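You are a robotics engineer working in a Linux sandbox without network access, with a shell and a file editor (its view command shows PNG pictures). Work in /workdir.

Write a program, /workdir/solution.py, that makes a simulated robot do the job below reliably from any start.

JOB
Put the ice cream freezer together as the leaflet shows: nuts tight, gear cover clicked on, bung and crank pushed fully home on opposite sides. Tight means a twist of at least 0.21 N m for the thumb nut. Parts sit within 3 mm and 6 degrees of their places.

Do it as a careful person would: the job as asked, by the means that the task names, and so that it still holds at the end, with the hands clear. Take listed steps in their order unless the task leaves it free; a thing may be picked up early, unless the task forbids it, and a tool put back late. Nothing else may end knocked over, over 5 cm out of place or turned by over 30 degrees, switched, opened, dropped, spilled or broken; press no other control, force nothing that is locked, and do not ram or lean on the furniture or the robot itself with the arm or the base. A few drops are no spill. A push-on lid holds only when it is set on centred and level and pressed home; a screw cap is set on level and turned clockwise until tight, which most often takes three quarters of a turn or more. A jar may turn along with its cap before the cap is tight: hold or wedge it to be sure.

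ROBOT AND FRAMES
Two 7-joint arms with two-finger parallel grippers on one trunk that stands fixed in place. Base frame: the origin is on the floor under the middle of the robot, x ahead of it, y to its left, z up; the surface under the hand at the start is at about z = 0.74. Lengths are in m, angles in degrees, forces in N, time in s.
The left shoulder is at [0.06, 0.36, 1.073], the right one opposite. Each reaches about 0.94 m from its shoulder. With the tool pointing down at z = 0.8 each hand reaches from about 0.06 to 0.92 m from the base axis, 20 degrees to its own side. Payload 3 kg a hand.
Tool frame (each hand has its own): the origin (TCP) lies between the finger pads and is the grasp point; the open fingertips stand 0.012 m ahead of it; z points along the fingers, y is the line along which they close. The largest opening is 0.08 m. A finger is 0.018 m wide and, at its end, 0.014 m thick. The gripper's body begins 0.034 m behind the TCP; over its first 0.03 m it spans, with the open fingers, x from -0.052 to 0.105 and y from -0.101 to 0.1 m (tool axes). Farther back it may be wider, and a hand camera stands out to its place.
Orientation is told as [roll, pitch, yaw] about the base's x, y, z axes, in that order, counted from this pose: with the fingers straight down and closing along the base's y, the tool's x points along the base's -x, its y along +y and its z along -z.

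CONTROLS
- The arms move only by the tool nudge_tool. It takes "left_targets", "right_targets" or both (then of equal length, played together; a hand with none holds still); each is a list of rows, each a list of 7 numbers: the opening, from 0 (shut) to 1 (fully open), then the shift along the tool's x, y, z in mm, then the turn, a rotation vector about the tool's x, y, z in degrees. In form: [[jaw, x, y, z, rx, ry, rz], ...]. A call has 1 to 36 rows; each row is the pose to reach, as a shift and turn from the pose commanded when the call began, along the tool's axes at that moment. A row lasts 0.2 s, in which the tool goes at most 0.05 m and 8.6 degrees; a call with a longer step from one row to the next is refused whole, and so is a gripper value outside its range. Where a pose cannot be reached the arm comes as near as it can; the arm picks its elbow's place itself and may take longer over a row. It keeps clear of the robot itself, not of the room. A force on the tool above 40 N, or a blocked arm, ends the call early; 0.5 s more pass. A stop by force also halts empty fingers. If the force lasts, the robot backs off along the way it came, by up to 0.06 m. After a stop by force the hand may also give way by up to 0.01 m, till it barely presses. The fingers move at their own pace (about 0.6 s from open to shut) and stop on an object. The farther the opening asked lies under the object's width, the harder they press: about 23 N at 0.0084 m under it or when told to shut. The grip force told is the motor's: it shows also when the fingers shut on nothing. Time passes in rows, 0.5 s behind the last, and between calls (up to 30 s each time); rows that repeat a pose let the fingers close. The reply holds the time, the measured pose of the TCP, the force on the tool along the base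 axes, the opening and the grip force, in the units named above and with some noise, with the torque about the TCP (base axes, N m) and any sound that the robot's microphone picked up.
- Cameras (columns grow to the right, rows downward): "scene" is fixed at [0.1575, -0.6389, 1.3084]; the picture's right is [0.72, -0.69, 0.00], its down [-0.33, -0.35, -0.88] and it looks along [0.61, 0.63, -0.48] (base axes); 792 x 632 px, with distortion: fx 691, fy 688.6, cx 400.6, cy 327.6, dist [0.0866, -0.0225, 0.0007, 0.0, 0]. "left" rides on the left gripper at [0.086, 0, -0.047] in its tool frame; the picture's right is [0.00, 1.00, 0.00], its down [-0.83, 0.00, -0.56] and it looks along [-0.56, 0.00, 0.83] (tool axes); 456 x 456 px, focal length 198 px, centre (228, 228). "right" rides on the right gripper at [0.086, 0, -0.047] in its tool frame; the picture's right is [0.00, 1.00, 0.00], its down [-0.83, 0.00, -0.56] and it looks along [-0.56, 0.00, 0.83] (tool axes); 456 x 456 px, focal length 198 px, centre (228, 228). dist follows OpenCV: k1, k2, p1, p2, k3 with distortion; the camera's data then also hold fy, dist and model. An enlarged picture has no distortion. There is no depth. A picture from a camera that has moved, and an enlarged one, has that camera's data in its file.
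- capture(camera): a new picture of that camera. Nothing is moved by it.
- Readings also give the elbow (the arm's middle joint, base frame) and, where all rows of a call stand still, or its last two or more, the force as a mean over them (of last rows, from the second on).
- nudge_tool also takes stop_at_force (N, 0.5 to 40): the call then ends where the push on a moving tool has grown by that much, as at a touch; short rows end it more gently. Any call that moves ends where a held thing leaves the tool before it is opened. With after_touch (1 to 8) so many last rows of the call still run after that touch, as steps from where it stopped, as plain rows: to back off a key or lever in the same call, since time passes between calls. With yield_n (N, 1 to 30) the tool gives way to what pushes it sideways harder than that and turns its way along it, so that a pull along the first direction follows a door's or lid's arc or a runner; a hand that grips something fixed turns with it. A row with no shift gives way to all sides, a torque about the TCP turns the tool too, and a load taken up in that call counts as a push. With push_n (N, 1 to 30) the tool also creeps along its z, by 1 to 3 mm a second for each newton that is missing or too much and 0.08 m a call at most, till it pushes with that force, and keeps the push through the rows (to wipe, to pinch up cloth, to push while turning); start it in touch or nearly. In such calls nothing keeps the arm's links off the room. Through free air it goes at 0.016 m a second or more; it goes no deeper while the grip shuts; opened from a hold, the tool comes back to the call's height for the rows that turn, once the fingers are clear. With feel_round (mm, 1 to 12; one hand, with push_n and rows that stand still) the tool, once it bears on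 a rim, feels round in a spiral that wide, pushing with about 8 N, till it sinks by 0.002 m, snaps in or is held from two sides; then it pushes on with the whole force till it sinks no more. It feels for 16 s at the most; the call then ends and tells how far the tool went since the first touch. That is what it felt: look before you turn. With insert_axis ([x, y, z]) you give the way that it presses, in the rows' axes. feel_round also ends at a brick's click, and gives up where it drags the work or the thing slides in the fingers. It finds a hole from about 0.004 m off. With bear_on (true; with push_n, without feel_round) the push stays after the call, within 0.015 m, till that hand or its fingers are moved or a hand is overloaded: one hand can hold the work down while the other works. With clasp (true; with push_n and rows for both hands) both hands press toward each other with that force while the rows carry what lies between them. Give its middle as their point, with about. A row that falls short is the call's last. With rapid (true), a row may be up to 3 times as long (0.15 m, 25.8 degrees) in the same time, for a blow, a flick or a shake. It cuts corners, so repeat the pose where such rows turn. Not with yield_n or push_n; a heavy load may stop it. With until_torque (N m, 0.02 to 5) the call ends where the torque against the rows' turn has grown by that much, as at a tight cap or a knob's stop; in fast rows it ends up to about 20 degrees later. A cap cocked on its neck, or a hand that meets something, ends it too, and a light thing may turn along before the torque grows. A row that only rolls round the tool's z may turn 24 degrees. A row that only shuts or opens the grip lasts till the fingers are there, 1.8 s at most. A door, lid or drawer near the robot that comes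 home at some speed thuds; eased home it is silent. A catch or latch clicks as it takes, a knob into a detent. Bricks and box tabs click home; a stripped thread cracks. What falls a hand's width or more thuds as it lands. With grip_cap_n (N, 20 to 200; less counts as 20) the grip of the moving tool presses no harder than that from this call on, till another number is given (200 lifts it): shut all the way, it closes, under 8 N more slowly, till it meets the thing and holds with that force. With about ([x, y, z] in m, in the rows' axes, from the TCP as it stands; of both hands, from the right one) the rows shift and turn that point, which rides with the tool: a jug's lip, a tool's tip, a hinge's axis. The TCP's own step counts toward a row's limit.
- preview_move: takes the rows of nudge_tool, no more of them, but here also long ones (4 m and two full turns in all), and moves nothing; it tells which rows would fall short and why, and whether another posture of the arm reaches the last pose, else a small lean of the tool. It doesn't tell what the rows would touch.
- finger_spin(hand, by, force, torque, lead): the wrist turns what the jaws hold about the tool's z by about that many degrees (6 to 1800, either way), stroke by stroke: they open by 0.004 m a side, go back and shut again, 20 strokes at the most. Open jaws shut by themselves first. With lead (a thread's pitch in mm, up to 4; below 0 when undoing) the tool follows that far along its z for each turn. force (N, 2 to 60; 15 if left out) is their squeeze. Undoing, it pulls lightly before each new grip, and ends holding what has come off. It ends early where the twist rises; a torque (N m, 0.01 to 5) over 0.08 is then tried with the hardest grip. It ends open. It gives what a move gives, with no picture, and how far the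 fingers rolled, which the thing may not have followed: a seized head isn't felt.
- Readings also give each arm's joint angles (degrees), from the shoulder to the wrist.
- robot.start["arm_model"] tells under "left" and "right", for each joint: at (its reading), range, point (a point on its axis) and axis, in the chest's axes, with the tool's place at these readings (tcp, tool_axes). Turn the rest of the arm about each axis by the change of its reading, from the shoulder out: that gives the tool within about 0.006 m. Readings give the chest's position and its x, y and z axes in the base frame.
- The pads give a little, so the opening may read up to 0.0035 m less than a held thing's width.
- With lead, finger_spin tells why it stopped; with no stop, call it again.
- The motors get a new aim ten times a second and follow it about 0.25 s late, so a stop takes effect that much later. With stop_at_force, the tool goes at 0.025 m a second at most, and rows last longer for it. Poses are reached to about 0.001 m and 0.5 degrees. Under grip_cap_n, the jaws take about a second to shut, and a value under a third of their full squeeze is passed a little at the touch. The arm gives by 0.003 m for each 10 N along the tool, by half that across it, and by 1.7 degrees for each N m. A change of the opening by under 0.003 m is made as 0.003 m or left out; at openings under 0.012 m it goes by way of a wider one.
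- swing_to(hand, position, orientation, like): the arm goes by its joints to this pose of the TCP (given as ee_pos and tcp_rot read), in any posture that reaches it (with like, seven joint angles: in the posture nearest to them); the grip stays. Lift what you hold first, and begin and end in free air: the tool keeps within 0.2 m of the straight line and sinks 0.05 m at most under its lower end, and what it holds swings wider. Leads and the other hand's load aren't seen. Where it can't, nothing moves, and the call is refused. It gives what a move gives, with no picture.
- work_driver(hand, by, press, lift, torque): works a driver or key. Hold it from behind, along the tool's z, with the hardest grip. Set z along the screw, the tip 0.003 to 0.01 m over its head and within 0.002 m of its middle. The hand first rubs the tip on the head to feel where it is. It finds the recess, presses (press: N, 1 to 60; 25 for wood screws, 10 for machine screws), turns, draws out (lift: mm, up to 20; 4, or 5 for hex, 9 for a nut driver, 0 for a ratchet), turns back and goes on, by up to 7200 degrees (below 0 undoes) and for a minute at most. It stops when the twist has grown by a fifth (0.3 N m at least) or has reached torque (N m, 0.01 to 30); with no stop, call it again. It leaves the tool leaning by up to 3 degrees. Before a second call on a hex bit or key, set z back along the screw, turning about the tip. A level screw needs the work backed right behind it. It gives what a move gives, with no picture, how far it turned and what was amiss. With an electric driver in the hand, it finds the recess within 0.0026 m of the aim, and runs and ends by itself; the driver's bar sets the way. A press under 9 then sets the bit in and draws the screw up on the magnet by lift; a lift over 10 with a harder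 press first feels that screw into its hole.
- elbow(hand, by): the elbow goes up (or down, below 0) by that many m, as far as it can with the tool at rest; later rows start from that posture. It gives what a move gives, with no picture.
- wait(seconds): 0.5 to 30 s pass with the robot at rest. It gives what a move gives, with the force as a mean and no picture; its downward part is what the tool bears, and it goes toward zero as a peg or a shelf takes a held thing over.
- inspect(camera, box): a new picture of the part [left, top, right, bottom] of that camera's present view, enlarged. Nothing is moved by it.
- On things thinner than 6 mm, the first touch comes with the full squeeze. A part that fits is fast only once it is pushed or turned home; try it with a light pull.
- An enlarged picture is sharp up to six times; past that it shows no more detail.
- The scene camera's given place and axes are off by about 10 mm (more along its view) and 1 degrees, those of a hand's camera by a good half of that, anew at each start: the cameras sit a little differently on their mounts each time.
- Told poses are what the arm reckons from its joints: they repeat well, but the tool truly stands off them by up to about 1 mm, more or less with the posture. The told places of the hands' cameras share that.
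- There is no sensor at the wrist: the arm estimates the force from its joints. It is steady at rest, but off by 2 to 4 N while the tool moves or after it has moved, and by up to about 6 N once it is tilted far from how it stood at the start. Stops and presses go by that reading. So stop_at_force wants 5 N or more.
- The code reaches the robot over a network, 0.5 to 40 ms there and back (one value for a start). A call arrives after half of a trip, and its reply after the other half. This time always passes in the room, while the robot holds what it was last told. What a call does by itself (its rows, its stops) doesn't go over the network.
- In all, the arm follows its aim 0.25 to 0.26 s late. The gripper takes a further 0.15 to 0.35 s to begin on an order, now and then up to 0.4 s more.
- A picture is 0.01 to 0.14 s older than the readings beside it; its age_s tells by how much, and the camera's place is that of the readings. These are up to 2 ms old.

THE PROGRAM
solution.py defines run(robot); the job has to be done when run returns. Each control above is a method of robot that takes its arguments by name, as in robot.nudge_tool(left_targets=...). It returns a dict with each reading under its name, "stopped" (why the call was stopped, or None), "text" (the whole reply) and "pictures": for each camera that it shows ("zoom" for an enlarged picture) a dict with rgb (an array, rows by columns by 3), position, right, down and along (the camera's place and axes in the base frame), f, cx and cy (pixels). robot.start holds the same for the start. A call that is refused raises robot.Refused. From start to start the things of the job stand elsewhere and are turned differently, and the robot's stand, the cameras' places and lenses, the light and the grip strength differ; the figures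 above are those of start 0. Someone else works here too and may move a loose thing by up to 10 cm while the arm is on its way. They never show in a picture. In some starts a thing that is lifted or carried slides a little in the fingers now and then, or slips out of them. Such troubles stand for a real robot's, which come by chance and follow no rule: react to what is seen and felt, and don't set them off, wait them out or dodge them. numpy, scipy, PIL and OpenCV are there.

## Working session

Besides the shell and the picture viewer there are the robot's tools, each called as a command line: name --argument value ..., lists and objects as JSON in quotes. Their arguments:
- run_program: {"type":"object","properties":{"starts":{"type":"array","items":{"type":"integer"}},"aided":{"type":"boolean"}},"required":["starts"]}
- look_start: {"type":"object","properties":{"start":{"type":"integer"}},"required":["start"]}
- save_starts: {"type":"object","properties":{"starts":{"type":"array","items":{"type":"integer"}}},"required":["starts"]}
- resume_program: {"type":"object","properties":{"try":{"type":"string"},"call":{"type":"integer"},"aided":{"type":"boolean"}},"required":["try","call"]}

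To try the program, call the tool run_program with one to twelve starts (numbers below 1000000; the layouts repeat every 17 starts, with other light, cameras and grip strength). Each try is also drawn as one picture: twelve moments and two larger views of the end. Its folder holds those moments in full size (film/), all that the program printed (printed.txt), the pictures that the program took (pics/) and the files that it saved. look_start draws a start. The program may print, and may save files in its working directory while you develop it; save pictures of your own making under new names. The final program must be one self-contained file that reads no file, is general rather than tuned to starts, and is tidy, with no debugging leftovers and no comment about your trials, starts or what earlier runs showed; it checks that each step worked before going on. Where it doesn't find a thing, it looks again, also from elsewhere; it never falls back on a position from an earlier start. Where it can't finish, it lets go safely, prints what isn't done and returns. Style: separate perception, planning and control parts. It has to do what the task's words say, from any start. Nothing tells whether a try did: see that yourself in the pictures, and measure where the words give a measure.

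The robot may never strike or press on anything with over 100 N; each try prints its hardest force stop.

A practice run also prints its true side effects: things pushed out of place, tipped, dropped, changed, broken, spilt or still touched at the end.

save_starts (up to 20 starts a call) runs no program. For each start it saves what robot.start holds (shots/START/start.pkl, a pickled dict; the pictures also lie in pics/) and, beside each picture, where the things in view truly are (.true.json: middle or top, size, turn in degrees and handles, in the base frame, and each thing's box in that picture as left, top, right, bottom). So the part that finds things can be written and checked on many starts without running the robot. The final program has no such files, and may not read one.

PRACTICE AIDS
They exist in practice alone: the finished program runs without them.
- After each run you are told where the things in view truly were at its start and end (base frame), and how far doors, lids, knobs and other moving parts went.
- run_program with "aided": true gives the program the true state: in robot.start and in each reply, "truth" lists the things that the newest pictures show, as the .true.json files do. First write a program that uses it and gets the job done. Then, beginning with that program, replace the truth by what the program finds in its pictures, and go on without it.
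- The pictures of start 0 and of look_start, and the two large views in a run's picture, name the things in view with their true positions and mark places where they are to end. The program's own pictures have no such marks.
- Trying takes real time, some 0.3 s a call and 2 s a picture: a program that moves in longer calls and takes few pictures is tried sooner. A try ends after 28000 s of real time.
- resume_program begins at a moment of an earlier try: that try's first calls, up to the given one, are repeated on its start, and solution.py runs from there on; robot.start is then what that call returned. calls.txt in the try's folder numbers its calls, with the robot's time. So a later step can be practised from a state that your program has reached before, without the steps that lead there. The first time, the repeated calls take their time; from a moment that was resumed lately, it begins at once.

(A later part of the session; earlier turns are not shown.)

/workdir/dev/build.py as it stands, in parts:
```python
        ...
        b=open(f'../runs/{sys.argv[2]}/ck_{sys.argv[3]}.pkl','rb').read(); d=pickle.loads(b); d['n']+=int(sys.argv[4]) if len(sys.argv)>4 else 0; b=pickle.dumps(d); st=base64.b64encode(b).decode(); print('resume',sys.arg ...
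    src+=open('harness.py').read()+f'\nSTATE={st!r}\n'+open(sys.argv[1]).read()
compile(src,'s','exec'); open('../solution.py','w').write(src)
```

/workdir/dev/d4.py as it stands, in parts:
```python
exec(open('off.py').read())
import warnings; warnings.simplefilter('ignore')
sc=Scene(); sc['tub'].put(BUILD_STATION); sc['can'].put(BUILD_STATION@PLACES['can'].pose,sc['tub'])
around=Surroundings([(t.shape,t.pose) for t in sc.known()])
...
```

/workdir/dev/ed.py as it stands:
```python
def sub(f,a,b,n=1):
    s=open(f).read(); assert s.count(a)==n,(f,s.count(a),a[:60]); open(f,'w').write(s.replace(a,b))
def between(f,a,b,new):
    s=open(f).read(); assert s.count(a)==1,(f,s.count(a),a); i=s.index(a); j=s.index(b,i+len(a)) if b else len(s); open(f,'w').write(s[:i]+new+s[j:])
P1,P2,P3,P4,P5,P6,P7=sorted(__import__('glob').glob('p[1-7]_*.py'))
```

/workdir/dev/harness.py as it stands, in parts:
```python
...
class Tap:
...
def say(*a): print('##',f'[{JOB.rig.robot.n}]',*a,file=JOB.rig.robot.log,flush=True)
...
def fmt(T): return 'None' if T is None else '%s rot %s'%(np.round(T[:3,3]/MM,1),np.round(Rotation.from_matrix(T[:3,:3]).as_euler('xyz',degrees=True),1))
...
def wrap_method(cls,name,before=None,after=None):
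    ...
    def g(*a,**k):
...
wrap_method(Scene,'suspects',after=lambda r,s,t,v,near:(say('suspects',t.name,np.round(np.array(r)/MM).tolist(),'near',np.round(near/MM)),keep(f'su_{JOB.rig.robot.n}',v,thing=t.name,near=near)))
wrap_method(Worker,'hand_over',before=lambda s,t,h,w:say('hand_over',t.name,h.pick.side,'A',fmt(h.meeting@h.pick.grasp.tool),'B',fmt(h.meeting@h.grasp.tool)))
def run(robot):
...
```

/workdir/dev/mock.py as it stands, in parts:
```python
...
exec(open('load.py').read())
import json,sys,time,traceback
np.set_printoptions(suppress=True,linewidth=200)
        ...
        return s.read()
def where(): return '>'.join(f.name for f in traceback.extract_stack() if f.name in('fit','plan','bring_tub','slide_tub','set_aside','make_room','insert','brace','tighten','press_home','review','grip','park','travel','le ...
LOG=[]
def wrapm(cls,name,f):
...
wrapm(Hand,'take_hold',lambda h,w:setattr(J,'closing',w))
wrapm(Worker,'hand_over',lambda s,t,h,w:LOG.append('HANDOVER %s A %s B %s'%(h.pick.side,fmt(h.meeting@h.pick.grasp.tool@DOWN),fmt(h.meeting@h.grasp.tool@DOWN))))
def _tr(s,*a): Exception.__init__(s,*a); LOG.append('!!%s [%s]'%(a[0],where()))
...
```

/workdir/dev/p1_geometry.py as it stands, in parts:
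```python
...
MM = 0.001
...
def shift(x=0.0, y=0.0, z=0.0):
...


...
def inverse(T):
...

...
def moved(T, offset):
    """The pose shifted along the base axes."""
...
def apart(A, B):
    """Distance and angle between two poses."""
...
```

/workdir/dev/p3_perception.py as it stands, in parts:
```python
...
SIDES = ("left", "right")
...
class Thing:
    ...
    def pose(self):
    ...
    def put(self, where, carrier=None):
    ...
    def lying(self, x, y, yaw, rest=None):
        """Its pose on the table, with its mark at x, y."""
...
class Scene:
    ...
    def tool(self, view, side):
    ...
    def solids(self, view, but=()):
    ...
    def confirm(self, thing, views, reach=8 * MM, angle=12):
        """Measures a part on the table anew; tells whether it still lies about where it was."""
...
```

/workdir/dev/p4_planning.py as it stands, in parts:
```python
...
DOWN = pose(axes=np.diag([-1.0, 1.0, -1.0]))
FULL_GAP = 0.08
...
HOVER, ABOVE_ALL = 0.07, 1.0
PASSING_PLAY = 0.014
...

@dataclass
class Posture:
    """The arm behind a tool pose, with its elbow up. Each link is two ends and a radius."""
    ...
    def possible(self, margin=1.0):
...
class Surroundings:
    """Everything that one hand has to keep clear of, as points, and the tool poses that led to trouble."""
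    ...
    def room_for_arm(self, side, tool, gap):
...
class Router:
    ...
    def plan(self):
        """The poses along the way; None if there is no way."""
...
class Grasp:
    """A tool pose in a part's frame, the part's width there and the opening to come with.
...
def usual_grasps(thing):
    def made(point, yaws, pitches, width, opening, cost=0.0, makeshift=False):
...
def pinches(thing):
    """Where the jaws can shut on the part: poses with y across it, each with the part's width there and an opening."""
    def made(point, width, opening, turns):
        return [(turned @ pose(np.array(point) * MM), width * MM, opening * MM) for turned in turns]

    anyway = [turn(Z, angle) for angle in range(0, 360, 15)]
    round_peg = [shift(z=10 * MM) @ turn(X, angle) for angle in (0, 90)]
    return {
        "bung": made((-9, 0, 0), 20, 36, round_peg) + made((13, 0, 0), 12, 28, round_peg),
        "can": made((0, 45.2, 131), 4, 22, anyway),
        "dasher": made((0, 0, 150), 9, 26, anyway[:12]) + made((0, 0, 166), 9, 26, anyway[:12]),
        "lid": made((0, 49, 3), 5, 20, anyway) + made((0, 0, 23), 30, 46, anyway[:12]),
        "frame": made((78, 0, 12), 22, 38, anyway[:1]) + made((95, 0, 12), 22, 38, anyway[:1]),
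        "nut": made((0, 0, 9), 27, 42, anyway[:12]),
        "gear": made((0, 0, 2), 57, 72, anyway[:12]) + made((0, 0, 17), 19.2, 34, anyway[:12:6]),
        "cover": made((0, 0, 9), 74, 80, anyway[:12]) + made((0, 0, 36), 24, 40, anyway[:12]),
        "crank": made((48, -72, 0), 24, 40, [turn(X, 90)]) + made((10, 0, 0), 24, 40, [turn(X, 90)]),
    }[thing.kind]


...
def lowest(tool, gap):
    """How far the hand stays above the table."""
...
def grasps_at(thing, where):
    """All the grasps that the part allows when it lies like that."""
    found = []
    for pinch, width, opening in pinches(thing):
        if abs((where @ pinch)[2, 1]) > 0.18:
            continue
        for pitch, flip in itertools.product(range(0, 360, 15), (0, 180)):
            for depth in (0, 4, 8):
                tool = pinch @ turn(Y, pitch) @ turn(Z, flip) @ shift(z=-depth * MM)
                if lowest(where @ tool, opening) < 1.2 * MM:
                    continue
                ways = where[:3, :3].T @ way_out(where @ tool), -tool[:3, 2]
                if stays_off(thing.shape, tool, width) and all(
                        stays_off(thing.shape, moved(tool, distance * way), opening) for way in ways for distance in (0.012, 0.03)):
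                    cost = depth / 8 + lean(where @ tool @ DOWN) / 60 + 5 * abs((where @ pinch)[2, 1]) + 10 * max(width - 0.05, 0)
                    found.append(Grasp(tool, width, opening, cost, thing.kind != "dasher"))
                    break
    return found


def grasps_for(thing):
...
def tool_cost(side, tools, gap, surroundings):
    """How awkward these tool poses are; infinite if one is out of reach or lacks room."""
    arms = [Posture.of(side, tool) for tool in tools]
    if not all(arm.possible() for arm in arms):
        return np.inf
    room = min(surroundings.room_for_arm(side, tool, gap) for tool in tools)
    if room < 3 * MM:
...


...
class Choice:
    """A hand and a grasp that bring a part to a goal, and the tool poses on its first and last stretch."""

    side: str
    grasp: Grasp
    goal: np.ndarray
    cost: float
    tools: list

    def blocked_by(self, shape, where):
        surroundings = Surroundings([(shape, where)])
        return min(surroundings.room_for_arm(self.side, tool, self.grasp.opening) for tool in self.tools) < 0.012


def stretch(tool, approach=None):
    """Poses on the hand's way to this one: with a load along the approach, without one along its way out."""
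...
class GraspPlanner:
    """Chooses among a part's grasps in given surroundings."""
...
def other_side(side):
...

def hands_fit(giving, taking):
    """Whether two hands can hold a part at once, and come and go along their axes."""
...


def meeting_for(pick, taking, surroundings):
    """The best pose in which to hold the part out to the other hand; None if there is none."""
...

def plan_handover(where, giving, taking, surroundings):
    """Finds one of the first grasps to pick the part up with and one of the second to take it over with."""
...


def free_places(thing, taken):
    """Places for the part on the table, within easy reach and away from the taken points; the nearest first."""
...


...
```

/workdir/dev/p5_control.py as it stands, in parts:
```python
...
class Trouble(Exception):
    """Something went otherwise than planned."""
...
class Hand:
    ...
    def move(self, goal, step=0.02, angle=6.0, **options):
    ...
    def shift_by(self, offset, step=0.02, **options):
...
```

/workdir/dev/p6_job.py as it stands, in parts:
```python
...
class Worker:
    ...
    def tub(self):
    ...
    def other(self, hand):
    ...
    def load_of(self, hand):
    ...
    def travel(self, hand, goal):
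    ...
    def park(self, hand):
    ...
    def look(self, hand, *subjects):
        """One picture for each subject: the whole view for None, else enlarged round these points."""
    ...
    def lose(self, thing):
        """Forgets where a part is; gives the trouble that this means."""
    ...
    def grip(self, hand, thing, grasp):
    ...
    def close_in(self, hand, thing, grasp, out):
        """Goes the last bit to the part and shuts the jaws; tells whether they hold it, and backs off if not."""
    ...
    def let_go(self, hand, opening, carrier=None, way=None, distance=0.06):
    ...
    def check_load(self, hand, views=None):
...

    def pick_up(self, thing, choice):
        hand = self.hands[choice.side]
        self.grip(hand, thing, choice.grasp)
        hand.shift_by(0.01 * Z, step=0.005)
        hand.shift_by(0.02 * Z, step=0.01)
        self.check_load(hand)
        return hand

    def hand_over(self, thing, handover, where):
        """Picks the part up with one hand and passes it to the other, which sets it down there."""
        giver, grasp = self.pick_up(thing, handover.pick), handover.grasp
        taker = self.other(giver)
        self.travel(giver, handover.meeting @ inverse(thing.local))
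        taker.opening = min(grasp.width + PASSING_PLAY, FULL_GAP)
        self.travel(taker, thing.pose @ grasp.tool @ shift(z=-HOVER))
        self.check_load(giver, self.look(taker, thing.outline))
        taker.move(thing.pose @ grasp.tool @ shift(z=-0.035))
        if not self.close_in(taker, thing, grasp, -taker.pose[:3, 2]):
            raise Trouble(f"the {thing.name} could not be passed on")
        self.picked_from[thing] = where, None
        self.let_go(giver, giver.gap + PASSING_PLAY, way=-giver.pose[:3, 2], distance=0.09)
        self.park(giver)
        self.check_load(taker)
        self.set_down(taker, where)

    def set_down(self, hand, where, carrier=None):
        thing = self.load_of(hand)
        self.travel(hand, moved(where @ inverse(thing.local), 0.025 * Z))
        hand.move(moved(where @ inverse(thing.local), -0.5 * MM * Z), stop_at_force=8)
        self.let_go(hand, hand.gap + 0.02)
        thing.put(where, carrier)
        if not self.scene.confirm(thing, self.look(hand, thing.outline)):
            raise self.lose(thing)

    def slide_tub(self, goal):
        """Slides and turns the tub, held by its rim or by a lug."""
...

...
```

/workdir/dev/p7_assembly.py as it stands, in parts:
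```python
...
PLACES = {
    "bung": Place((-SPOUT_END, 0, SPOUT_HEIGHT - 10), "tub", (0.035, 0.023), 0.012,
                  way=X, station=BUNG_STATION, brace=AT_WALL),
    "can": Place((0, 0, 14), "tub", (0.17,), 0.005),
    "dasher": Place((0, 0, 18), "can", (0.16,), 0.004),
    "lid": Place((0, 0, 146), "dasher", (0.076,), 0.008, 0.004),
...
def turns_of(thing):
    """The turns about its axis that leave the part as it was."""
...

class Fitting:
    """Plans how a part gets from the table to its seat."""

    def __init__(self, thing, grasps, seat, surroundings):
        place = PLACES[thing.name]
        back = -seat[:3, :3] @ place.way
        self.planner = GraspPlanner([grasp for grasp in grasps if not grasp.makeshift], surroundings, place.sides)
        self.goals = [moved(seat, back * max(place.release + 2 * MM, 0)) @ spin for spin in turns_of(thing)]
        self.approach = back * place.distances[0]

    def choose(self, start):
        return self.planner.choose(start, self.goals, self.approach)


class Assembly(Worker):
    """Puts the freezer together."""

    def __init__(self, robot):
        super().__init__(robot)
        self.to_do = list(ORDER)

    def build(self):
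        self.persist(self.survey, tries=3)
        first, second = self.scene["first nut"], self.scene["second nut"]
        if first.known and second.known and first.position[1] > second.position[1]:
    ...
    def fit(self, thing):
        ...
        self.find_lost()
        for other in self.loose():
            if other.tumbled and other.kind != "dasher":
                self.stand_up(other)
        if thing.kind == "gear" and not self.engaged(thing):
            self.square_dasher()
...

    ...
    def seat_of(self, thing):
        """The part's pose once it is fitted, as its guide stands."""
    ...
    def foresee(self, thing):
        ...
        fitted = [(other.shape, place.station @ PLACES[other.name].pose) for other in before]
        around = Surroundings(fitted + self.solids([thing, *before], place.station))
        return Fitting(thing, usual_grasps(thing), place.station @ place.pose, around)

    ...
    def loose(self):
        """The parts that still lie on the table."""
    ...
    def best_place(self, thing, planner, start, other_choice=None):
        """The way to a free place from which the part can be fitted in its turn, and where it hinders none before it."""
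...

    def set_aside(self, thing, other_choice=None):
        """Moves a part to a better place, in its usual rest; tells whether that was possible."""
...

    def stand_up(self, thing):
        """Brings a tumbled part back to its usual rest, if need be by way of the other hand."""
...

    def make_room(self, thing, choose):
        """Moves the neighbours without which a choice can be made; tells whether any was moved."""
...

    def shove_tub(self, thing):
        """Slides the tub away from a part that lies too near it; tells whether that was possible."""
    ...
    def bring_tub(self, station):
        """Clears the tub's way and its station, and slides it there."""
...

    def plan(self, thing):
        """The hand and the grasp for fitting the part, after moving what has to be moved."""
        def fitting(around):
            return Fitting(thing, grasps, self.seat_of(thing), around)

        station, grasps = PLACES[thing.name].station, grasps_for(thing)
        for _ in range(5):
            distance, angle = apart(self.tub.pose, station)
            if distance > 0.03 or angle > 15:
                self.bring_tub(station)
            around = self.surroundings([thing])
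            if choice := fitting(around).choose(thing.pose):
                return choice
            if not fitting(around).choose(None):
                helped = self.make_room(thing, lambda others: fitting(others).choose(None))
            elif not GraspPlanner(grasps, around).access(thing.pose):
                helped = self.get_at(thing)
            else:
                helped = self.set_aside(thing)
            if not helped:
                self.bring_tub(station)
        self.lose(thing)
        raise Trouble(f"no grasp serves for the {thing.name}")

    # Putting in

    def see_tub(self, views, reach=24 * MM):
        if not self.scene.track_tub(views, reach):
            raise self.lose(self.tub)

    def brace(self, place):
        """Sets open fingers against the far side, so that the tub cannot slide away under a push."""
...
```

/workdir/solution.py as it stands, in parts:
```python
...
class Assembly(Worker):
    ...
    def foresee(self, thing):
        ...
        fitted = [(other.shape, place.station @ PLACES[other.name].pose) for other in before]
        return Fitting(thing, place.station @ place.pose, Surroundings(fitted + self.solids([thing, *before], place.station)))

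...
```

```bash
cd /workdir/dev; export OMP_NUM_THREADS=1; python3 - <<'E'
from ed import *
sub(P4,'''    """A hand and a grasp that bring a part to a goal, and the tool poses on its first and last stretch."""
''','''    """A hand and a grasp that bring a part to a goal, and the tool poses on its first and last stretch.

    Where the other hand has to pick the part up, the giver's goal is where the hands meet.
    """
''')
sub(P4,'''    tools: list

    def blocked_by(self, shape, where):
        surroundings = Surroundings([(shape, where)])
        return min(surroundings.room_for_arm(self.side, tool, self.grasp.opening) for tool in self.tools) < 0.012
''','''    tools: list
    giver: "Choice" = None

    def blocked_by(self, shape, where):
        surroundings = Surroundings([(shape, where)])
        room = min(surroundings.room_for_arm(self.side, tool, self.grasp.opening) for tool in self.tools)
        return room < 0.012 or bool(self.giver and self.giver.blocked_by(shape, where))
''')
between(P4,'@dataclass\nclass Handover:','def hands_fit','')
between(P4,'def plan_handover(','def free_places','''def plan_handover(where, giving, taking, surroundings, finish):
    """Picks the part up with one of the first grasps and takes it over with one of the second; None if that fails.

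    Finish chooses, with a planner for the taking hand, where the part goes from there.
    """
    picks = [GraspPlanner([grasp], surroundings, [side]).access(where) for grasp in giving for side in SIDES]
    pairs = [(pick.cost + grasp.cost + pick.grasp.tool[:3, 2] @ grasp.tool[:3, 2], pick, grasp)
             for pick in filter(None, picks) for grasp in taking]
    fitting = ((pick, grasp) for _, pick, grasp in sorted(pairs, key=lambda pair: pair[0])[:3000] if hands_fit(pick.grasp, grasp))
    for pick, grasp in itertools.islice(fitting, 30):
        meeting = meeting_for(pick, grasp, surroundings)
        if meeting is not None and (choice := finish(GraspPlanner([grasp], surroundings, [other_side(pick.side)]))):
            return replace(choice, giver=replace(pick, goal=meeting))
    return None


''')
sub(P4,'Grasp(tool, width, opening, cost, thing.kind != "dasher")','Grasp(tool, width, opening, cost, True)')
sub(P4,'''    if not all(arm.possible() for arm in arms):
        return np.inf
''','''    if not all(arm.possible() for arm in arms) or lowest(tools[0], gap) < 0:
        return np.inf
''')
sub(P4,'made((0, 0, 150), 9, 26, anyway[:12]) + made((0, 0, 166), 9, 26, anyway[:12])','made((0, 0, 132), 9, 26, anyway[:12]) + made((0, 0, 148), 9, 26, anyway[:12])')
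between(P6,'    def pick_up(self','    def slide_tub','''    def pick_up(self, thing, choice):
        hand = self.hands[choice.side]
        if choice.giver:
            self.take_over(self.pick_up(thing, choice.giver), thing, choice)
        else:
            self.grip(hand, thing, choice.grasp)
            hand.shift_by(0.01 * Z, step=0.005)
            hand.shift_by(0.02 * Z, step=0.01)
        self.check_load(hand)
        return hand

    def take_over(self, giver, thing, choice):
        """Passes the part from this hand to the other one."""
        taker, grasp = self.other(giver), choice.grasp
        self.travel(giver, choice.giver.goal @ inverse(thing.local))
        taker.opening = min(grasp.width + PASSING_PLAY, FULL_GAP)
        self.travel(taker, thing.pose @ grasp.tool @ shift(z=-HOVER))
        self.check_load(giver, self.look(taker, thing.outline))
        taker.move(thing.pose @ grasp.tool @ shift(z=-0.035))
        if not self.close_in(taker, thing, grasp, -taker.pose[:3, 2]):
            raise Trouble(f"the {thing.name} could not be passed on")
        self.picked_from[thing] = choice.goal, None
        self.let_go(giver, giver.gap + PASSING_PLAY, way=-giver.pose[:3, 2], distance=0.09)
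        self.park(giver)

    def set_down(self, hand, where, carrier=None):
        thing = self.load_of(hand)
        self.travel(hand, moved(where @ inverse(thing.local), 0.025 * Z))
        hand.move(moved(where @ inverse(thing.local), -0.5 * MM * Z), stop_at_force=8)
        self.let_go(hand, hand.gap + 0.02)
        thing.put(where, carrier)
        if not self.scene.confirm(thing, self.look(hand, thing.outline)):
            raise self.lose(thing)

''')
between(P7,'class Fitting:','class Assembly','''class Fitting:
    """Plans how a part gets from the table to its seat."""

    def __init__(self, thing, seat, surroundings):
        place = PLACES[thing.name]
        back = -seat[:3, :3] @ place.way
        self.thing, self.grasps = thing, [grasp for grasp in usual_grasps(thing) if not grasp.makeshift]
        self.planner = GraspPlanner(self.grasps, surroundings, place.sides)
        self.goals = [moved(seat, back * max(place.release + 2 * MM, 0)) @ spin for spin in turns_of(thing)]
        self.approach = back * place.distances[0]

    def choose(self, start):
        return self.planner.choose(start, self.goals, self.approach)

    def from_table(self):
        """The way from where the part lies. The dasher cannot be stood up on the table, so it changes hands on its way."""
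        thing = self.thing
        if not (thing.kind == "dasher" and thing.tumbled):
            return self.choose(thing.pose)
        return plan_handover(thing.pose, grasps_for(thing), self.grasps, self.planner.surroundings,
                             lambda planner: planner.choose(None, self.goals, self.approach))


''')
sub(P7,'''        for other in self.loose():
            if other.tumbled and other.kind != "dasher":
                self.stand_up(other)
''','')
sub(P7,'''        around = Surroundings(fitted + self.solids([thing, *before], place.station))
        return Fitting(thing, usual_grasps(thing), place.station @ place.pose, around)''','''        return Fitting(thing, place.station @ place.pose, Surroundings(fitted + self.solids([thing, *before], place.station)))''')
between(P7,'    def set_aside(self','    def make_room','''    def way_aside(self, thing, around, other_choice=None):
        """The way to a better place and into the part's usual rest, through both hands if need be; None if there is none."""
        if thing.kind == "dasher":
            return None
        grasps = grasps_for(thing)
        planner = GraspPlanner([grasp for grasp in grasps if lowest(thing.lying(0, 0, 0) @ grasp.tool, grasp.opening) > 0], around)
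        choice = planner.access(thing.pose) and self.best_place(thing, planner, thing.pose, other_choice)
        if choice or not thing.tumbled:
            return choice
        return plan_handover(thing.pose, grasps, usual_grasps(thing), around,
                             lambda taker: self.best_place(thing, taker, None, other_choice))

    def set_aside(self, thing, other_choice=None):
        """Moves a part to a better place; tells whether that was possible."""
        if choice := self.way_aside(thing, self.surroundings([thing]), other_choice):
            self.set_down(self.pick_up(thing, choice), choice.goal)
        return bool(choice)

''')
between(P7,'    def plan(self, thing):','    # Putting in','''    def plan(self, thing):
        """The hand and the grasp for fitting the part, after moving what has to be moved."""
        def fitting(around):
            return Fitting(thing, self.seat_of(thing), around)

        def access(around):
            return GraspPlanner(grasps_for(thing), around).access(thing.pose)

        def any_way(around):
            return fitting(around).from_table() or self.way_aside(thing, around)

        station = PLACES[thing.name].station
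        for _ in range(5):
            distance, angle = apart(self.tub.pose, station)
            if distance > 0.03 or angle > 15:
                self.bring_tub(station)
            around = self.surroundings([thing])
            if choice := fitting(around).from_table():
                return choice
            if not fitting(around).choose(None):
                helped = self.make_room(thing, lambda others: fitting(others).choose(None))
            elif not access(around):
                helped = self.make_room(thing, access) or (self.shove_tub(thing) and self.set_aside(thing))
            else:
                helped = self.set_aside(thing) or self.make_room(thing, any_way)
            if not helped:
                self.bring_tub(station)
        self.lose(thing)
        raise Trouble(f"no grasp serves for the {thing.name}")

''')
sub('harness.py',"wrap_method(Worker,'hand_over',before=lambda s,t,h,w:say('hand_over',t.name,h.pick.side,'A',fmt(h.meeting@h.pick.grasp.tool),'B',fmt(h.meeting@h.grasp.tool)))","wrap_method(Worker,'take_over',before=lambda s,g,t,c:say('take_over',t.name,g.side,'A',fmt(c.giver.goal@c.giver.grasp.tool@DOWN),'B',fmt(c.giver.goal@c.grasp.tool@DOWN)))")
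sub('mock.py',"wrapm(Worker,'hand_over',lambda s,t,h,w:LOG.append('HANDOVER %s A %s B %s'%(h.pick.side,fmt(h.meeting@h.pick.grasp.tool@DOWN),fmt(h.meeting@h.grasp.tool@DOWN))))","wrapm(Worker,'take_over',lambda s,g,t,c:LOG.append('HANDOVER %s A %s B %s'%(g.side,fmt(c.giver.goal@c.giver.grasp.tool@DOWN),fmt(c.giver.goal@c.grasp.tool@DOWN))))")
sub('mock.py',"'stand_up','hand_over'","'take_over'")
sub('mock.py',"import json,sys","import warnings; warnings.simplefilter('ignore')\nimport json,sys")
E
(timeout 550 python3 mock2.py 0/first_nut/2/0 0/first_nut/1/0 0/gear/1/0 0/gear/3/0 0/cover/1/0 0/cover/2/0 0/bung/1/0 > /tmp/m1.txt 2>&1 & timeout 550 python3 mock2.py 0/dasher/1/0 0/dasher/2/0 0/can/1/0 0/can/1/1  0/frame/1/0 0/crank/1/0 > /tmp/m2.txt 2>&1; wait); cat /tmp/m1.txt /tmp/m2.txt | cut -c1-420
```

```text
Traceback (most recent call last):
  File "/workdir/dev/mock2.py", line 4, in <module>
    exec(open('mock.py').read())
    ~~~~^^^^^^^^^^^^^^^^^^^^^^^^
  File "<string>", line 2, in <module>
  File "<string>", line 3, in <module>
  File "/workdir/dev/p4_planning.py", line 333, in <module>
    @dataclass
     ^^^^^^^^^
AttributeError: 'NoneType' object has no attribute '__dict__'. Did you mean: '__dir__'?
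Traceback (most recent call last):
  File "/workdir/dev/mock2.py", line 4, in <module>
    exec(open('mock.py').read())
    ~~~~^^^^^^^^^^^^^^^^^^^^^^^^
  File "<string>", line 2, in <module>
  File "<string>", line 3, in <module>
  File "/workdir/dev/p4_planning.py", line 333, in <module>
    @dataclass
     ^^^^^^^^^
AttributeError: 'NoneType' object has no attribute '__dict__'. Did you mean: '__dir__'?
```

```bash
cd /workdir/dev; ls; wc -l p[0-9]_*.py; cat p1_geometry.py
```

```text
M0.pkl
base0.py
build.py
d1.py
d2.py
d3.py
d4.py
e1.py
e2.py
e3.py
e4.py
ed.py
g1.py
g2.py
g3.py
g4.py
g5.py
harness.py
lg.sh
load.py
m1.pkl
m1.py
m2.py
m3.py
m4.py
m5.py
m6.py
m7.py
m8.py
meas.py
mock.py
mock2.py
mont.py
off.py
old
p1_geometry.py
p2_parts.py
p3_perception.py
p4_planning.py
p5_control.py
p6_job.py
p7_assembly.py
replay.py
shapes_par.py
sv.py
sv2.py
t1.py
t10.py
t2.py
t3.py
t4.py
t5.py
t6.py
t7.py
t8.py
t9.py
tn.py
vm.py
x.py
   240 p1_geometry.py
   219 p2_parts.py
   681 p3_perception.py
   455 p4_planning.py
   123 p5_control.py
   303 p6_job.py
   488 p7_assembly.py
  2509 total
import contextlib
import functools
import itertools
from dataclasses import dataclass, field, replace

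import cv2
import numpy as np
from scipy.spatial import cKDTree
from scipy.spatial.transform import Rotation

# ----------------------------------------------------------------------------
# Geometry: poses are 4 x 4 matrices, lengths are in m, angles in degrees
# ----------------------------------------------------------------------------

MM = 0.001
X, Y, Z = np.eye(3)


def unit(v):
    v = np.asarray(v, float)
    return v / (np.linalg.norm(v, axis=-1, keepdims=True) + 1e-12)


def pose(position=(0, 0, 0), axes=None):
    T = np.eye(4)
    T[:3, 3] = position
    if axes is not None:
        T[:3, :3] = axes
    return T


def shift(x=0.0, y=0.0, z=0.0):
    return pose((x, y, z))


def turn(axis, degrees):
    return pose(axes=Rotation.from_rotvec(np.asarray(axis, float) * degrees, degrees=True).as_matrix())


def twist(v):
    """Pose made of a shift and a rotation vector (radians)."""
    return pose(v[:3], Rotation.from_rotvec(v[3:]).as_matrix())


def inverse(T):
    return pose(-T[:3, :3].T @ T[:3, 3], T[:3, :3].T)


def apply(T, points):
    return np.asarray(points, float) @ T[:3, :3].T + T[:3, 3]


def moved(T, offset):
    """The pose shifted along the base axes."""
    return pose(offset) @ T


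def rotation_of(T):
    return Rotation.from_matrix(T[:3, :3]).as_rotvec(degrees=True)


def heading(T):
    return float(np.degrees(np.arctan2(T[1, 0], T[0, 0])))


def lean(T):
    return float(np.degrees(np.arccos(np.clip(T[2, 2], -1, 1))))


def wrap(degrees, period=360.0):
    return (degrees + period / 2) % period - period / 2


def apart(A, B):
    """Distance and angle between two poses."""
    D = inverse(A) @ B
    return float(np.linalg.norm(D[:3, 3])), float(np.linalg.norm(rotation_of(D)))


def between(A, B, share):
    D = inverse(A) @ B
    return A @ twist(share * np.r_[D[:3, 3], np.radians(rotation_of(D))])


def flat(x, y, z, yaw=0.0):
    return shift(x, y, z) @ turn(Z, yaw)


ALONG_X = turn(Y, 90)


class Shape:
    """A part as solids (boxes and bodies of revolution) and as the edges that show in pictures.

    All measures given to it are in mm.
    """

    def __init__(self):
        self.boxes, self.lathes = [], []
        self.points, self.tangents, self.outlines = [], [], []

    def box(self, low, high, colour, frame=None):
        frame = np.eye(4) if frame is None else frame
        self.boxes.append((frame, np.array(low) * MM, np.array(high) * MM, colour))

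    def lathe(self, profile, colour, frame=None):
        """The profile lists (radius, height) and runs out along the bottom, up, and back in."""
        frame = np.eye(4) if frame is None else frame
        self.lathes.append((frame, np.array(profile, float) * MM, colour))

    def _edge(self, points, tangents, frame):
        frame = np.eye(4) if frame is None else frame
        self.points.append(apply(frame, points * MM))
        self.tangents.append(tangents @ frame[:3, :3].T)

    def ring(self, radius, height, count, frame=None):
        a = (np.arange(count) + 0.5) * 2 * np.pi / count
        c, s = np.cos(a), np.sin(a)
        self._edge(np.c_[radius * c, radius * s, np.full(count, height)], np.c_[-s, c, 0 * a], frame)

    def line(self, a, b, count, frame=None):
        a, b = np.array(a, float), np.array(b, float)
        share = (np.arange(count)[:, None] + 1.0) / (count + 1.0)
        self._edge(a + share * (b - a), np.tile(unit(b - a), (count, 1)), frame)

    def loop(self, corners, count, frame=None):
        for a, b in zip(corners, list(corners[1:]) + [corners[0]]):
            self.line(a, b, count, frame)

    def outline(self, low, high, count, frame=None):
        """The two contour lines of a cone between two (radius, height) pairs."""
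        frame = np.eye(4) if frame is None else frame
        self.outlines.append((frame, np.array(low) * MM, np.array(high) * MM, count))

    def edges(self, eye):
        """Points and tangents of all edges as seen from the eye (in the part's frame)."""
        points, tangents = list(self.points), list(self.tangents)
        for frame, (r0, z0), (r1, z1), count in self.outlines:
            e = apply(inverse(frame), eye)
            radius_at_eye = r0 + (r1 - r0) * (e[2] - z0) / (z1 - z0)
            if abs(radius_at_eye) >= np.hypot(e[0], e[1]):
                continue
            half = np.arccos(radius_at_eye / np.hypot(e[0], e[1]))
            share = (np.arange(count)[:, None] + 1.0) / (count + 1.0)
            for a in np.arctan2(e[1], e[0]) + np.array([half, -half]):
                ends = apply(frame, [[r * np.cos(a), r * np.sin(a), z] for r, z in ((r0, z0), (r1, z1))])
                points.append(ends[0] + share * (ends[1] - ends[0]))
                tangents.append(np.tile(unit(ends[1] - ends[0]), (count, 1)))
        return np.vstack(points), np.vstack(tangents)

    def hides(self, points, eye, slack=1.5 * MM):
        """Which of the points this shape hides from the eye."""
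        hidden = np.zeros(len(points), bool)
        length = np.linalg.norm(eye - points, axis=1)
        centre, radius = self.ball()
        if np.linalg.norm(np.cross(centre - points, unit(eye - points)), axis=1).min() > radius:
            return hidden
        for frame, low, high, _ in self.boxes:
            back = inverse(frame)
            o = apply(back, points)
            d = unit(apply(back, eye) - o) + 1e-9
            t0, t1 = (low + 0.2 * MM - o) / d, (high - 0.2 * MM - o) / d
            enter, leave = np.minimum(t0, t1).max(1), np.maximum(t0, t1).min(1)
            hidden |= (enter < leave) & (leave > slack) & (enter < length)
        for frame, profile, _ in self.lathes:
            back = inverse(frame)
            o = apply(back, points)
            d = unit(apply(back, eye) - o) + 1e-9
            for (r0, z0), (r1, z1) in zip(profile[:-1], profile[1:]):
                if abs(z1 - z0) < 1e-6:
                    t = (z0 - o[:, 2]) / d[:, 2]
                    r = np.hypot(o[:, 0] + t * d[:, 0], o[:, 1] + t * d[:, 1])
                    hidden |= (t > slack) & (t < length) & (r > min(r0, r1)) & (r < max(r0, r1))
                    continue
                slope = (r1 - r0) / (z1 - z0)
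                r = r0 + slope * (o[:, 2] - z0)
                a = d[:, 0] ** 2 + d[:, 1] ** 2 - (slope * d[:, 2]) ** 2 + 1e-12
                b = o[:, 0] * d[:, 0] + o[:, 1] * d[:, 1] - r * slope * d[:, 2]
                root = b * b - a * (o[:, 0] ** 2 + o[:, 1] ** 2 - r * r)
                for sign in (-1, 1):
                    t = (-b + sign * np.sqrt(np.maximum(root, 0))) / a
                    z = o[:, 2] + t * d[:, 2]
                    hidden |= (root > 1e-7) & (t > slack) & (t < length) & (z > min(z0, z1)) & (z < max(z0, z1))
        return hidden

    @functools.cache
    def hulls(self):
        """For each solid, points that span it."""
        found = [apply(frame, list(itertools.product(*zip(low, high)))) for frame, low, high, _ in self.boxes]
        for frame, profile, _ in self.lathes:
            found.append(apply(frame, [(r * np.cos(a), r * np.sin(a), z)
                                       for r, z in profile for a in np.arange(16) * np.pi / 8]))
        return found

    @functools.cache
    def ball(self):
        """Middle and radius of a ball round the shape."""
        points = np.vstack(self.hulls())
        centre = (points.min(0) + points.max(0)) / 2
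        return centre, float(np.linalg.norm(points - centre, axis=1).max())

    @functools.cache
    def skin(self, spacing=4 * MM):
        """Points on the surface, with their normals and colours."""
        points, normals, colours = [], [], []

        def add(frame, p, n, colour):
            points.append(apply(frame, p))
            normals.append(np.broadcast_to(n, p.shape) @ frame[:3, :3].T)
            colours.extend([colour] * len(p))

        def ticks(a, b):
            count = max(1, int(np.ceil(abs(b - a) / spacing)))
            return a + (b - a) * (np.arange(count) + 0.5) / count

        for frame, low, high, colour in self.boxes:
            for k, (side, sign) in itertools.product(range(3), ((low, -1), (high, 1))):
                axes = [[side[k]] if i == k else ticks(low[i], high[i]) for i in range(3)]
                add(frame, np.array(list(itertools.product(*axes))), sign * np.eye(3)[k], colour)
        for frame, profile, colour in self.lathes:
            for a, b in zip(profile[:-1], profile[1:]):
                along, length = unit(b - a), np.linalg.norm(b - a)
                for r, z in a + ticks(0, length)[:, None] * along:
                    w = ticks(0, 2 * np.pi * max(r, 3 * MM)) / max(r, 3 * MM)
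                    c, s = np.cos(w), np.sin(w)
                    add(frame, np.c_[r * c, r * s, 0 * w + z], np.c_[along[1] * c, along[1] * s, 0 * w - along[0]], colour)
        return np.vstack(points), np.vstack(normals), np.array(colours)

    def distance(self, points):
        """Distance from the points to the shape's boxes and solid cylinders; 0 inside them."""
        best = np.full(len(points), np.inf)
        for frame, low, high, _ in self.boxes:
            p = apply(inverse(frame), points)
            best = np.minimum(best, np.linalg.norm(np.maximum(np.maximum(low - p, p - high), 0), axis=1))
        for frame, profile, _ in self.lathes:
            p = apply(inverse(frame), points)
            out = np.maximum(np.hypot(p[:, 0], p[:, 1]) - profile[:, 0].max(), 0)
            up = np.maximum(np.maximum(profile[:, 1].min() - p[:, 2], p[:, 2] - profile[:, 1].max()), 0)
            best = np.minimum(best, np.hypot(out, up))
        return best
```

```bash
cd /workdir/dev; cat p2_parts.py
```

```text
# ----------------------------------------------------------------------------
# The parts, each in its own frame: z up from its foot, x toward the crank side
# ----------------------------------------------------------------------------

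STUD_SPAN, STUD_TOP, LUG_TOP, RIM_TOP = 104.0, 199.0, 177.0, 165.0
SPOUT_END, SPOUT_HEIGHT = 110.0, 105.0
SOCKET_END, SOCKET_HEIGHT, FRAME_PLATE = 106.0, 21.0, 10.0


def square(half, z):
    return [(half, half, z), (-half, half, z), (-half, -half, z), (half, -half, z)]


def tub_shape():
    s = Shape()
    s.lathe([(0, 0), (79, 0), (90.5, RIM_TOP), (79.5, RIM_TOP), (68, 14), (0, 14)], "wood")
    corners = np.radians(11.25 + 22.5 * np.arange(16))
    for radius, z, count in ((91.8, RIM_TOP - 0.2, 4), (79.9, RIM_TOP - 0.2, 4), (81.3, 0, 2)):
        s.loop([(radius * np.cos(a), radius * np.sin(a), z) for a in corners], count)
    for angle in (90, -90, 0):
        lug = turn(Z, angle)
        s.box((84, -14, RIM_TOP), (116, 14, LUG_TOP), "green", lug)
        s.box((88, -10, 130), (99, 10, RIM_TOP), "green", lug)
        s.loop([(84.2, -13.7, 176.8), (115.8, -13.7, 176.8), (115.8, 13.7, 176.8), (84.2, 13.7, 176.8)], 5, lug)
    spout = shift(z=SPOUT_HEIGHT * MM) @ turn(Y, -90)
    s.lathe([(10.9, 85), (10.9, SPOUT_END), (6, SPOUT_END), (6, 85)], "brass", spout)
    s.outline((10.9, 90), (10.9, SPOUT_END), 8, spout)
    s.ring(10.9, SPOUT_END, 24, spout)
    s.ring(7.7, SPOUT_END, 16, spout)
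    s.lathe([(58, 14), (58, 32), (55, 32), (47, 14)], "mirror")
    s.ring(58.3, 32, 24)
    s.ring(54.9, 32, 24)
    return s


@functools.cache
def lugs_shape():
    """The lugs on the tub's rim."""
    s = Shape()
    for angle in (90, -90, 0):
        s.box((84, -14, 130), (116, 14, LUG_TOP), "green", turn(Z, angle))
    return s


def stud_shape():
    s = Shape()
    s.lathe([(3, LUG_TOP), (3, STUD_TOP - 1), (2.2, STUD_TOP), (0, STUD_TOP)], "mirror")
    s.outline((2.9, LUG_TOP + 1), (2.9, STUD_TOP - 1), 20)
    s.ring(2.2, STUD_TOP, 16)
    return s


def bung_shape():
    s = Shape()
    peg = shift(z=10 * MM) @ ALONG_X
    s.box((-18, -10, 0), (0, 10, 20), "wood")
    s.lathe([(6, 0), (6, 16), (4.3, 18.8), (0, 18.8)], "wood", peg)
    s.outline((6, 0), (6, 16), 8, peg)
    s.ring(4.3, 18.8, 14, peg)
    for j in (9.4, -9.4):
        for k in (9.4, -9.4):
            s.line((-18, j, 10 + k), (0, j, 10 + k), 5)
        for x in (-17.6, -0.6):
            s.line((x, j, 0), (x, j, 20), 5)
            s.line((x, -10, 10 + j), (x, 10, 10 + j), 5)
    return s


def can_shape():
    s = Shape()
    s.lathe([(0, 0), (46, 0), (46, 140), (44.4, 140)], "mirror")
    s.lathe([(44.4, 140), (44.4, 3), (0, 3)], "dark")
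    s.ring(44.4, 140, 64)
    s.ring(46, 140, 32)
    s.outline((46, 5), (46, 140), 12)
    return s


def dasher_shape():
    s = Shape()
    s.lathe([(0, 0), (4.5, 0), (4.5, 170), (0, 170)], "mirror")
    s.box((-3.45, -3.45, 170), (3.45, 3.45, 194), "mirror")
    s.outline((4.5, 115), (4.5, 170), 12)
    for a, b in zip(square(3.45, 170), square(3.45, 192)):
        s.line(a, b, 6)
    s.loop(square(3.45, 192), 3)
    s.loop(square(1.5, 194), 2)
    for angle in (0, 90, 180, 270):
        wing, wooden = turn(Z, angle), angle % 180 == 90
        half = 2.5 if wooden else 1.6
        s.box((33, -half, 22), (40.5, half, 111), "wood" if wooden else "mirror", wing)
        for z in (22, 63, 104):
            s.box((4, -1.6, z), (33, 1.6, z + 7), "mirror", wing)
        for j in (1, -1):
            s.line((6, j * 1.6, 111), (33, j * 1.6, 111), 6, wing)
            s.line((40.5, j * half, 24), (40.5, j * half, 111), 10, wing)
    return s


def block_shape():
    s = Shape()
    s.box((-45, -45, 0), (45, 45, 21), "wood")
    s.loop(square(45, 21), 14)
    s.loop(square(45, 0), 8)
    return s


def lid_shape():
    s = Shape()
    s.lathe([(5.3, 0), (51.5, 0), (51.5, 10), (49.2, 12), (15, 12), (15, 28), (5.3, 28), (5.3, 0)], "steel")
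    s.ring(49.2, 12, 56)
    s.ring(15, 28, 24)
    s.ring(15, 12, 24)
    s.ring(5.3, 28, 24)
    s.outline((15, 12), (15, 28), 4)
    return s


def frame_shape():
    s = Shape()
    plate, end, top = FRAME_PLATE, SOCKET_END, 30
    s.lathe([(5.6, 0), (37, 0), (37, 21.2), (32.9, 21.2), (32.9, plate), (5.6, plate), (5.6, 0)], "green")
    for radius, z, count in ((37, 21.2, 40), (32.9, 21.2, 40), (32.9, plate, 30), (5.6, plate, 20), (37, 0, 30)):
        s.ring(radius, z, count)
    for k in (1, -1):
        s.box((-14, min(k * 35, k * 118), 0), (14, max(k * 35, k * 118), plate), "green")
        for z in (0, plate):
            s.line((-14, k * 118, z), (14, k * 118, z), 6)
            for j in (14, -14):
                s.line((j, k * 38, z), (j, k * 118, z), 12)
        s.ring(3.6, plate, 14, shift(y=k * STUD_SPAN * MM))
        s.line((40.4, k * 9, top), (end, k * 9, top), 12)
        s.line((38, k * 11, 0), (end, k * 11, 0), 12)
        s.line((end, k * 9, plate), (end, k * 9, top), 5)
    s.loop([(end, j, SOCKET_HEIGHT + k) for j, k, _ in square(6, 0)], 4)
    s.box((36, -11, 0), (end, 11, top - 2), "green")
    s.box((40.4, -9, 12), (end, 9, top), "green")
    for x in (40.4, end):
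        s.line((x, -9, top), (x, 9, top), 6)
    return s


def nut_shape():
    s = Shape()
    s.lathe([(3.2, 0), (9, 0), (9, 4), (13.7, 4), (13.7, 14), (13, 15), (3.2, 15), (3.2, 0)], "brass")
    s.ring(13.1, 15, 32)
    s.ring(3.2, 15, 24)
    return s


def gear_shape():
    s = Shape()
    s.lathe([(0, 0), (28.5, 0), (28.5, 2), (19.2, 6.6), (0, 6.6)], "brass")
    s.box((-9.6, -9.6, 6), (9.6, 9.6, 22), "brass")
    s.loop(square(9.6, 22), 7)
    s.loop(square(3.85, 22), 6)
    s.ring(19.2, 6.6, 24)
    s.ring(28, 1.5, 24)
    for a, b in zip(square(9.6, 8), square(9.6, 22)):
        s.line(a, b, 4)
    return s


def cover_shape():
    s = Shape()
    dome = [(37.1, 3.5), (36.4, 13.5), (30.3, 19.9), (12, 28.9), (12.1, 40)]
    s.lathe([(0, 0), (32, 0), (32, 3.5), *dome, (10.3, 41.5), (0, 41.5)], "green")
    for low, high, count in zip(dome, dome[1:], (40, 12, 32, 20)):
        s.outline(low, high, 4)
        s.ring(*low, count)
    s.ring(10.7, 41, 16)
    return s


def crank_shape():
    """The shank points along -x from the hub's face and the arm hangs along -z."""
    s = Shape()
    s.box((-38, -4, -4), (0, 4, 4), "mirror")
    for j in (4, -4):
        s.line((-38, j, -4), (-38, j, 4), 3)
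        s.line((-38, -4, j), (-38, 4, j), 3)
        for k in (4, -4):
            s.line((-38, j, k), (0, j, k), 8)
    s.lathe([(0, 0), (12, 0), (12, 26), (0, 26)], "green", ALONG_X)
    s.outline((12, 1), (12, 25), 6, ALONG_X)
    s.ring(11.7, 0.8, 20, ALONG_X)
    s.ring(11.7, 25.7, 20, ALONG_X)
    s.box((19.6, -6.8, -80), (25.1, 6.8, -10), "green")
    for x, y in itertools.product((19.6, 25.1), (6.8, -6.8)):
        s.line((x, y, -14), (x, y, -60), 8)
    handle = shift(z=-72 * MM) @ ALONG_X
    profile = [(0, 25), (7, 25), (12, 35), (12, 87.5), (7.3, 95.1), (0, 95.1)]
    s.lathe(profile, "red", handle)
    for a, b, count in zip(profile[1:4], profile[2:5], (3, 12, 3)):
        s.outline(a, b, count, handle)
    s.ring(7.3, 95.1, 14, handle)
    return s


@functools.cache
def hand_shape(gap, whole=True):
    """A hand in its tool frame, with the fingers this far apart."""
    s = Shape()
    half = gap / MM / 2
    for side in (turn(Z, 0), turn(Z, 180)):
        s.box((-9, half, -8), (9, half + 14, 12), "finger", side)
        s.box((-10, half + 4, -20), (10, half + 21, -8), "finger", side)
        s.box((-11, half + 4, -34), (11, half + 27, -20), "finger", side)
    s.box((-22, -103, -110), (22, 104, -34), "body")
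    if whole:
        s.box((-32, -80, -108), (32, 80, -44), "body")
        s.box((-53, -25, -81), (-30, 25, -42), "body")
        s.box((72, -15, -83), (112, 15, -46), "body")
        s.box((25, -6, -98), (80, 6, -70), "body")
        s.box((-32, -95, -152), (32, 100, -108), "body")
        s.lathe([(0, -290), (47, -290), (47, -105), (0, -105)], "body")
    return s
```

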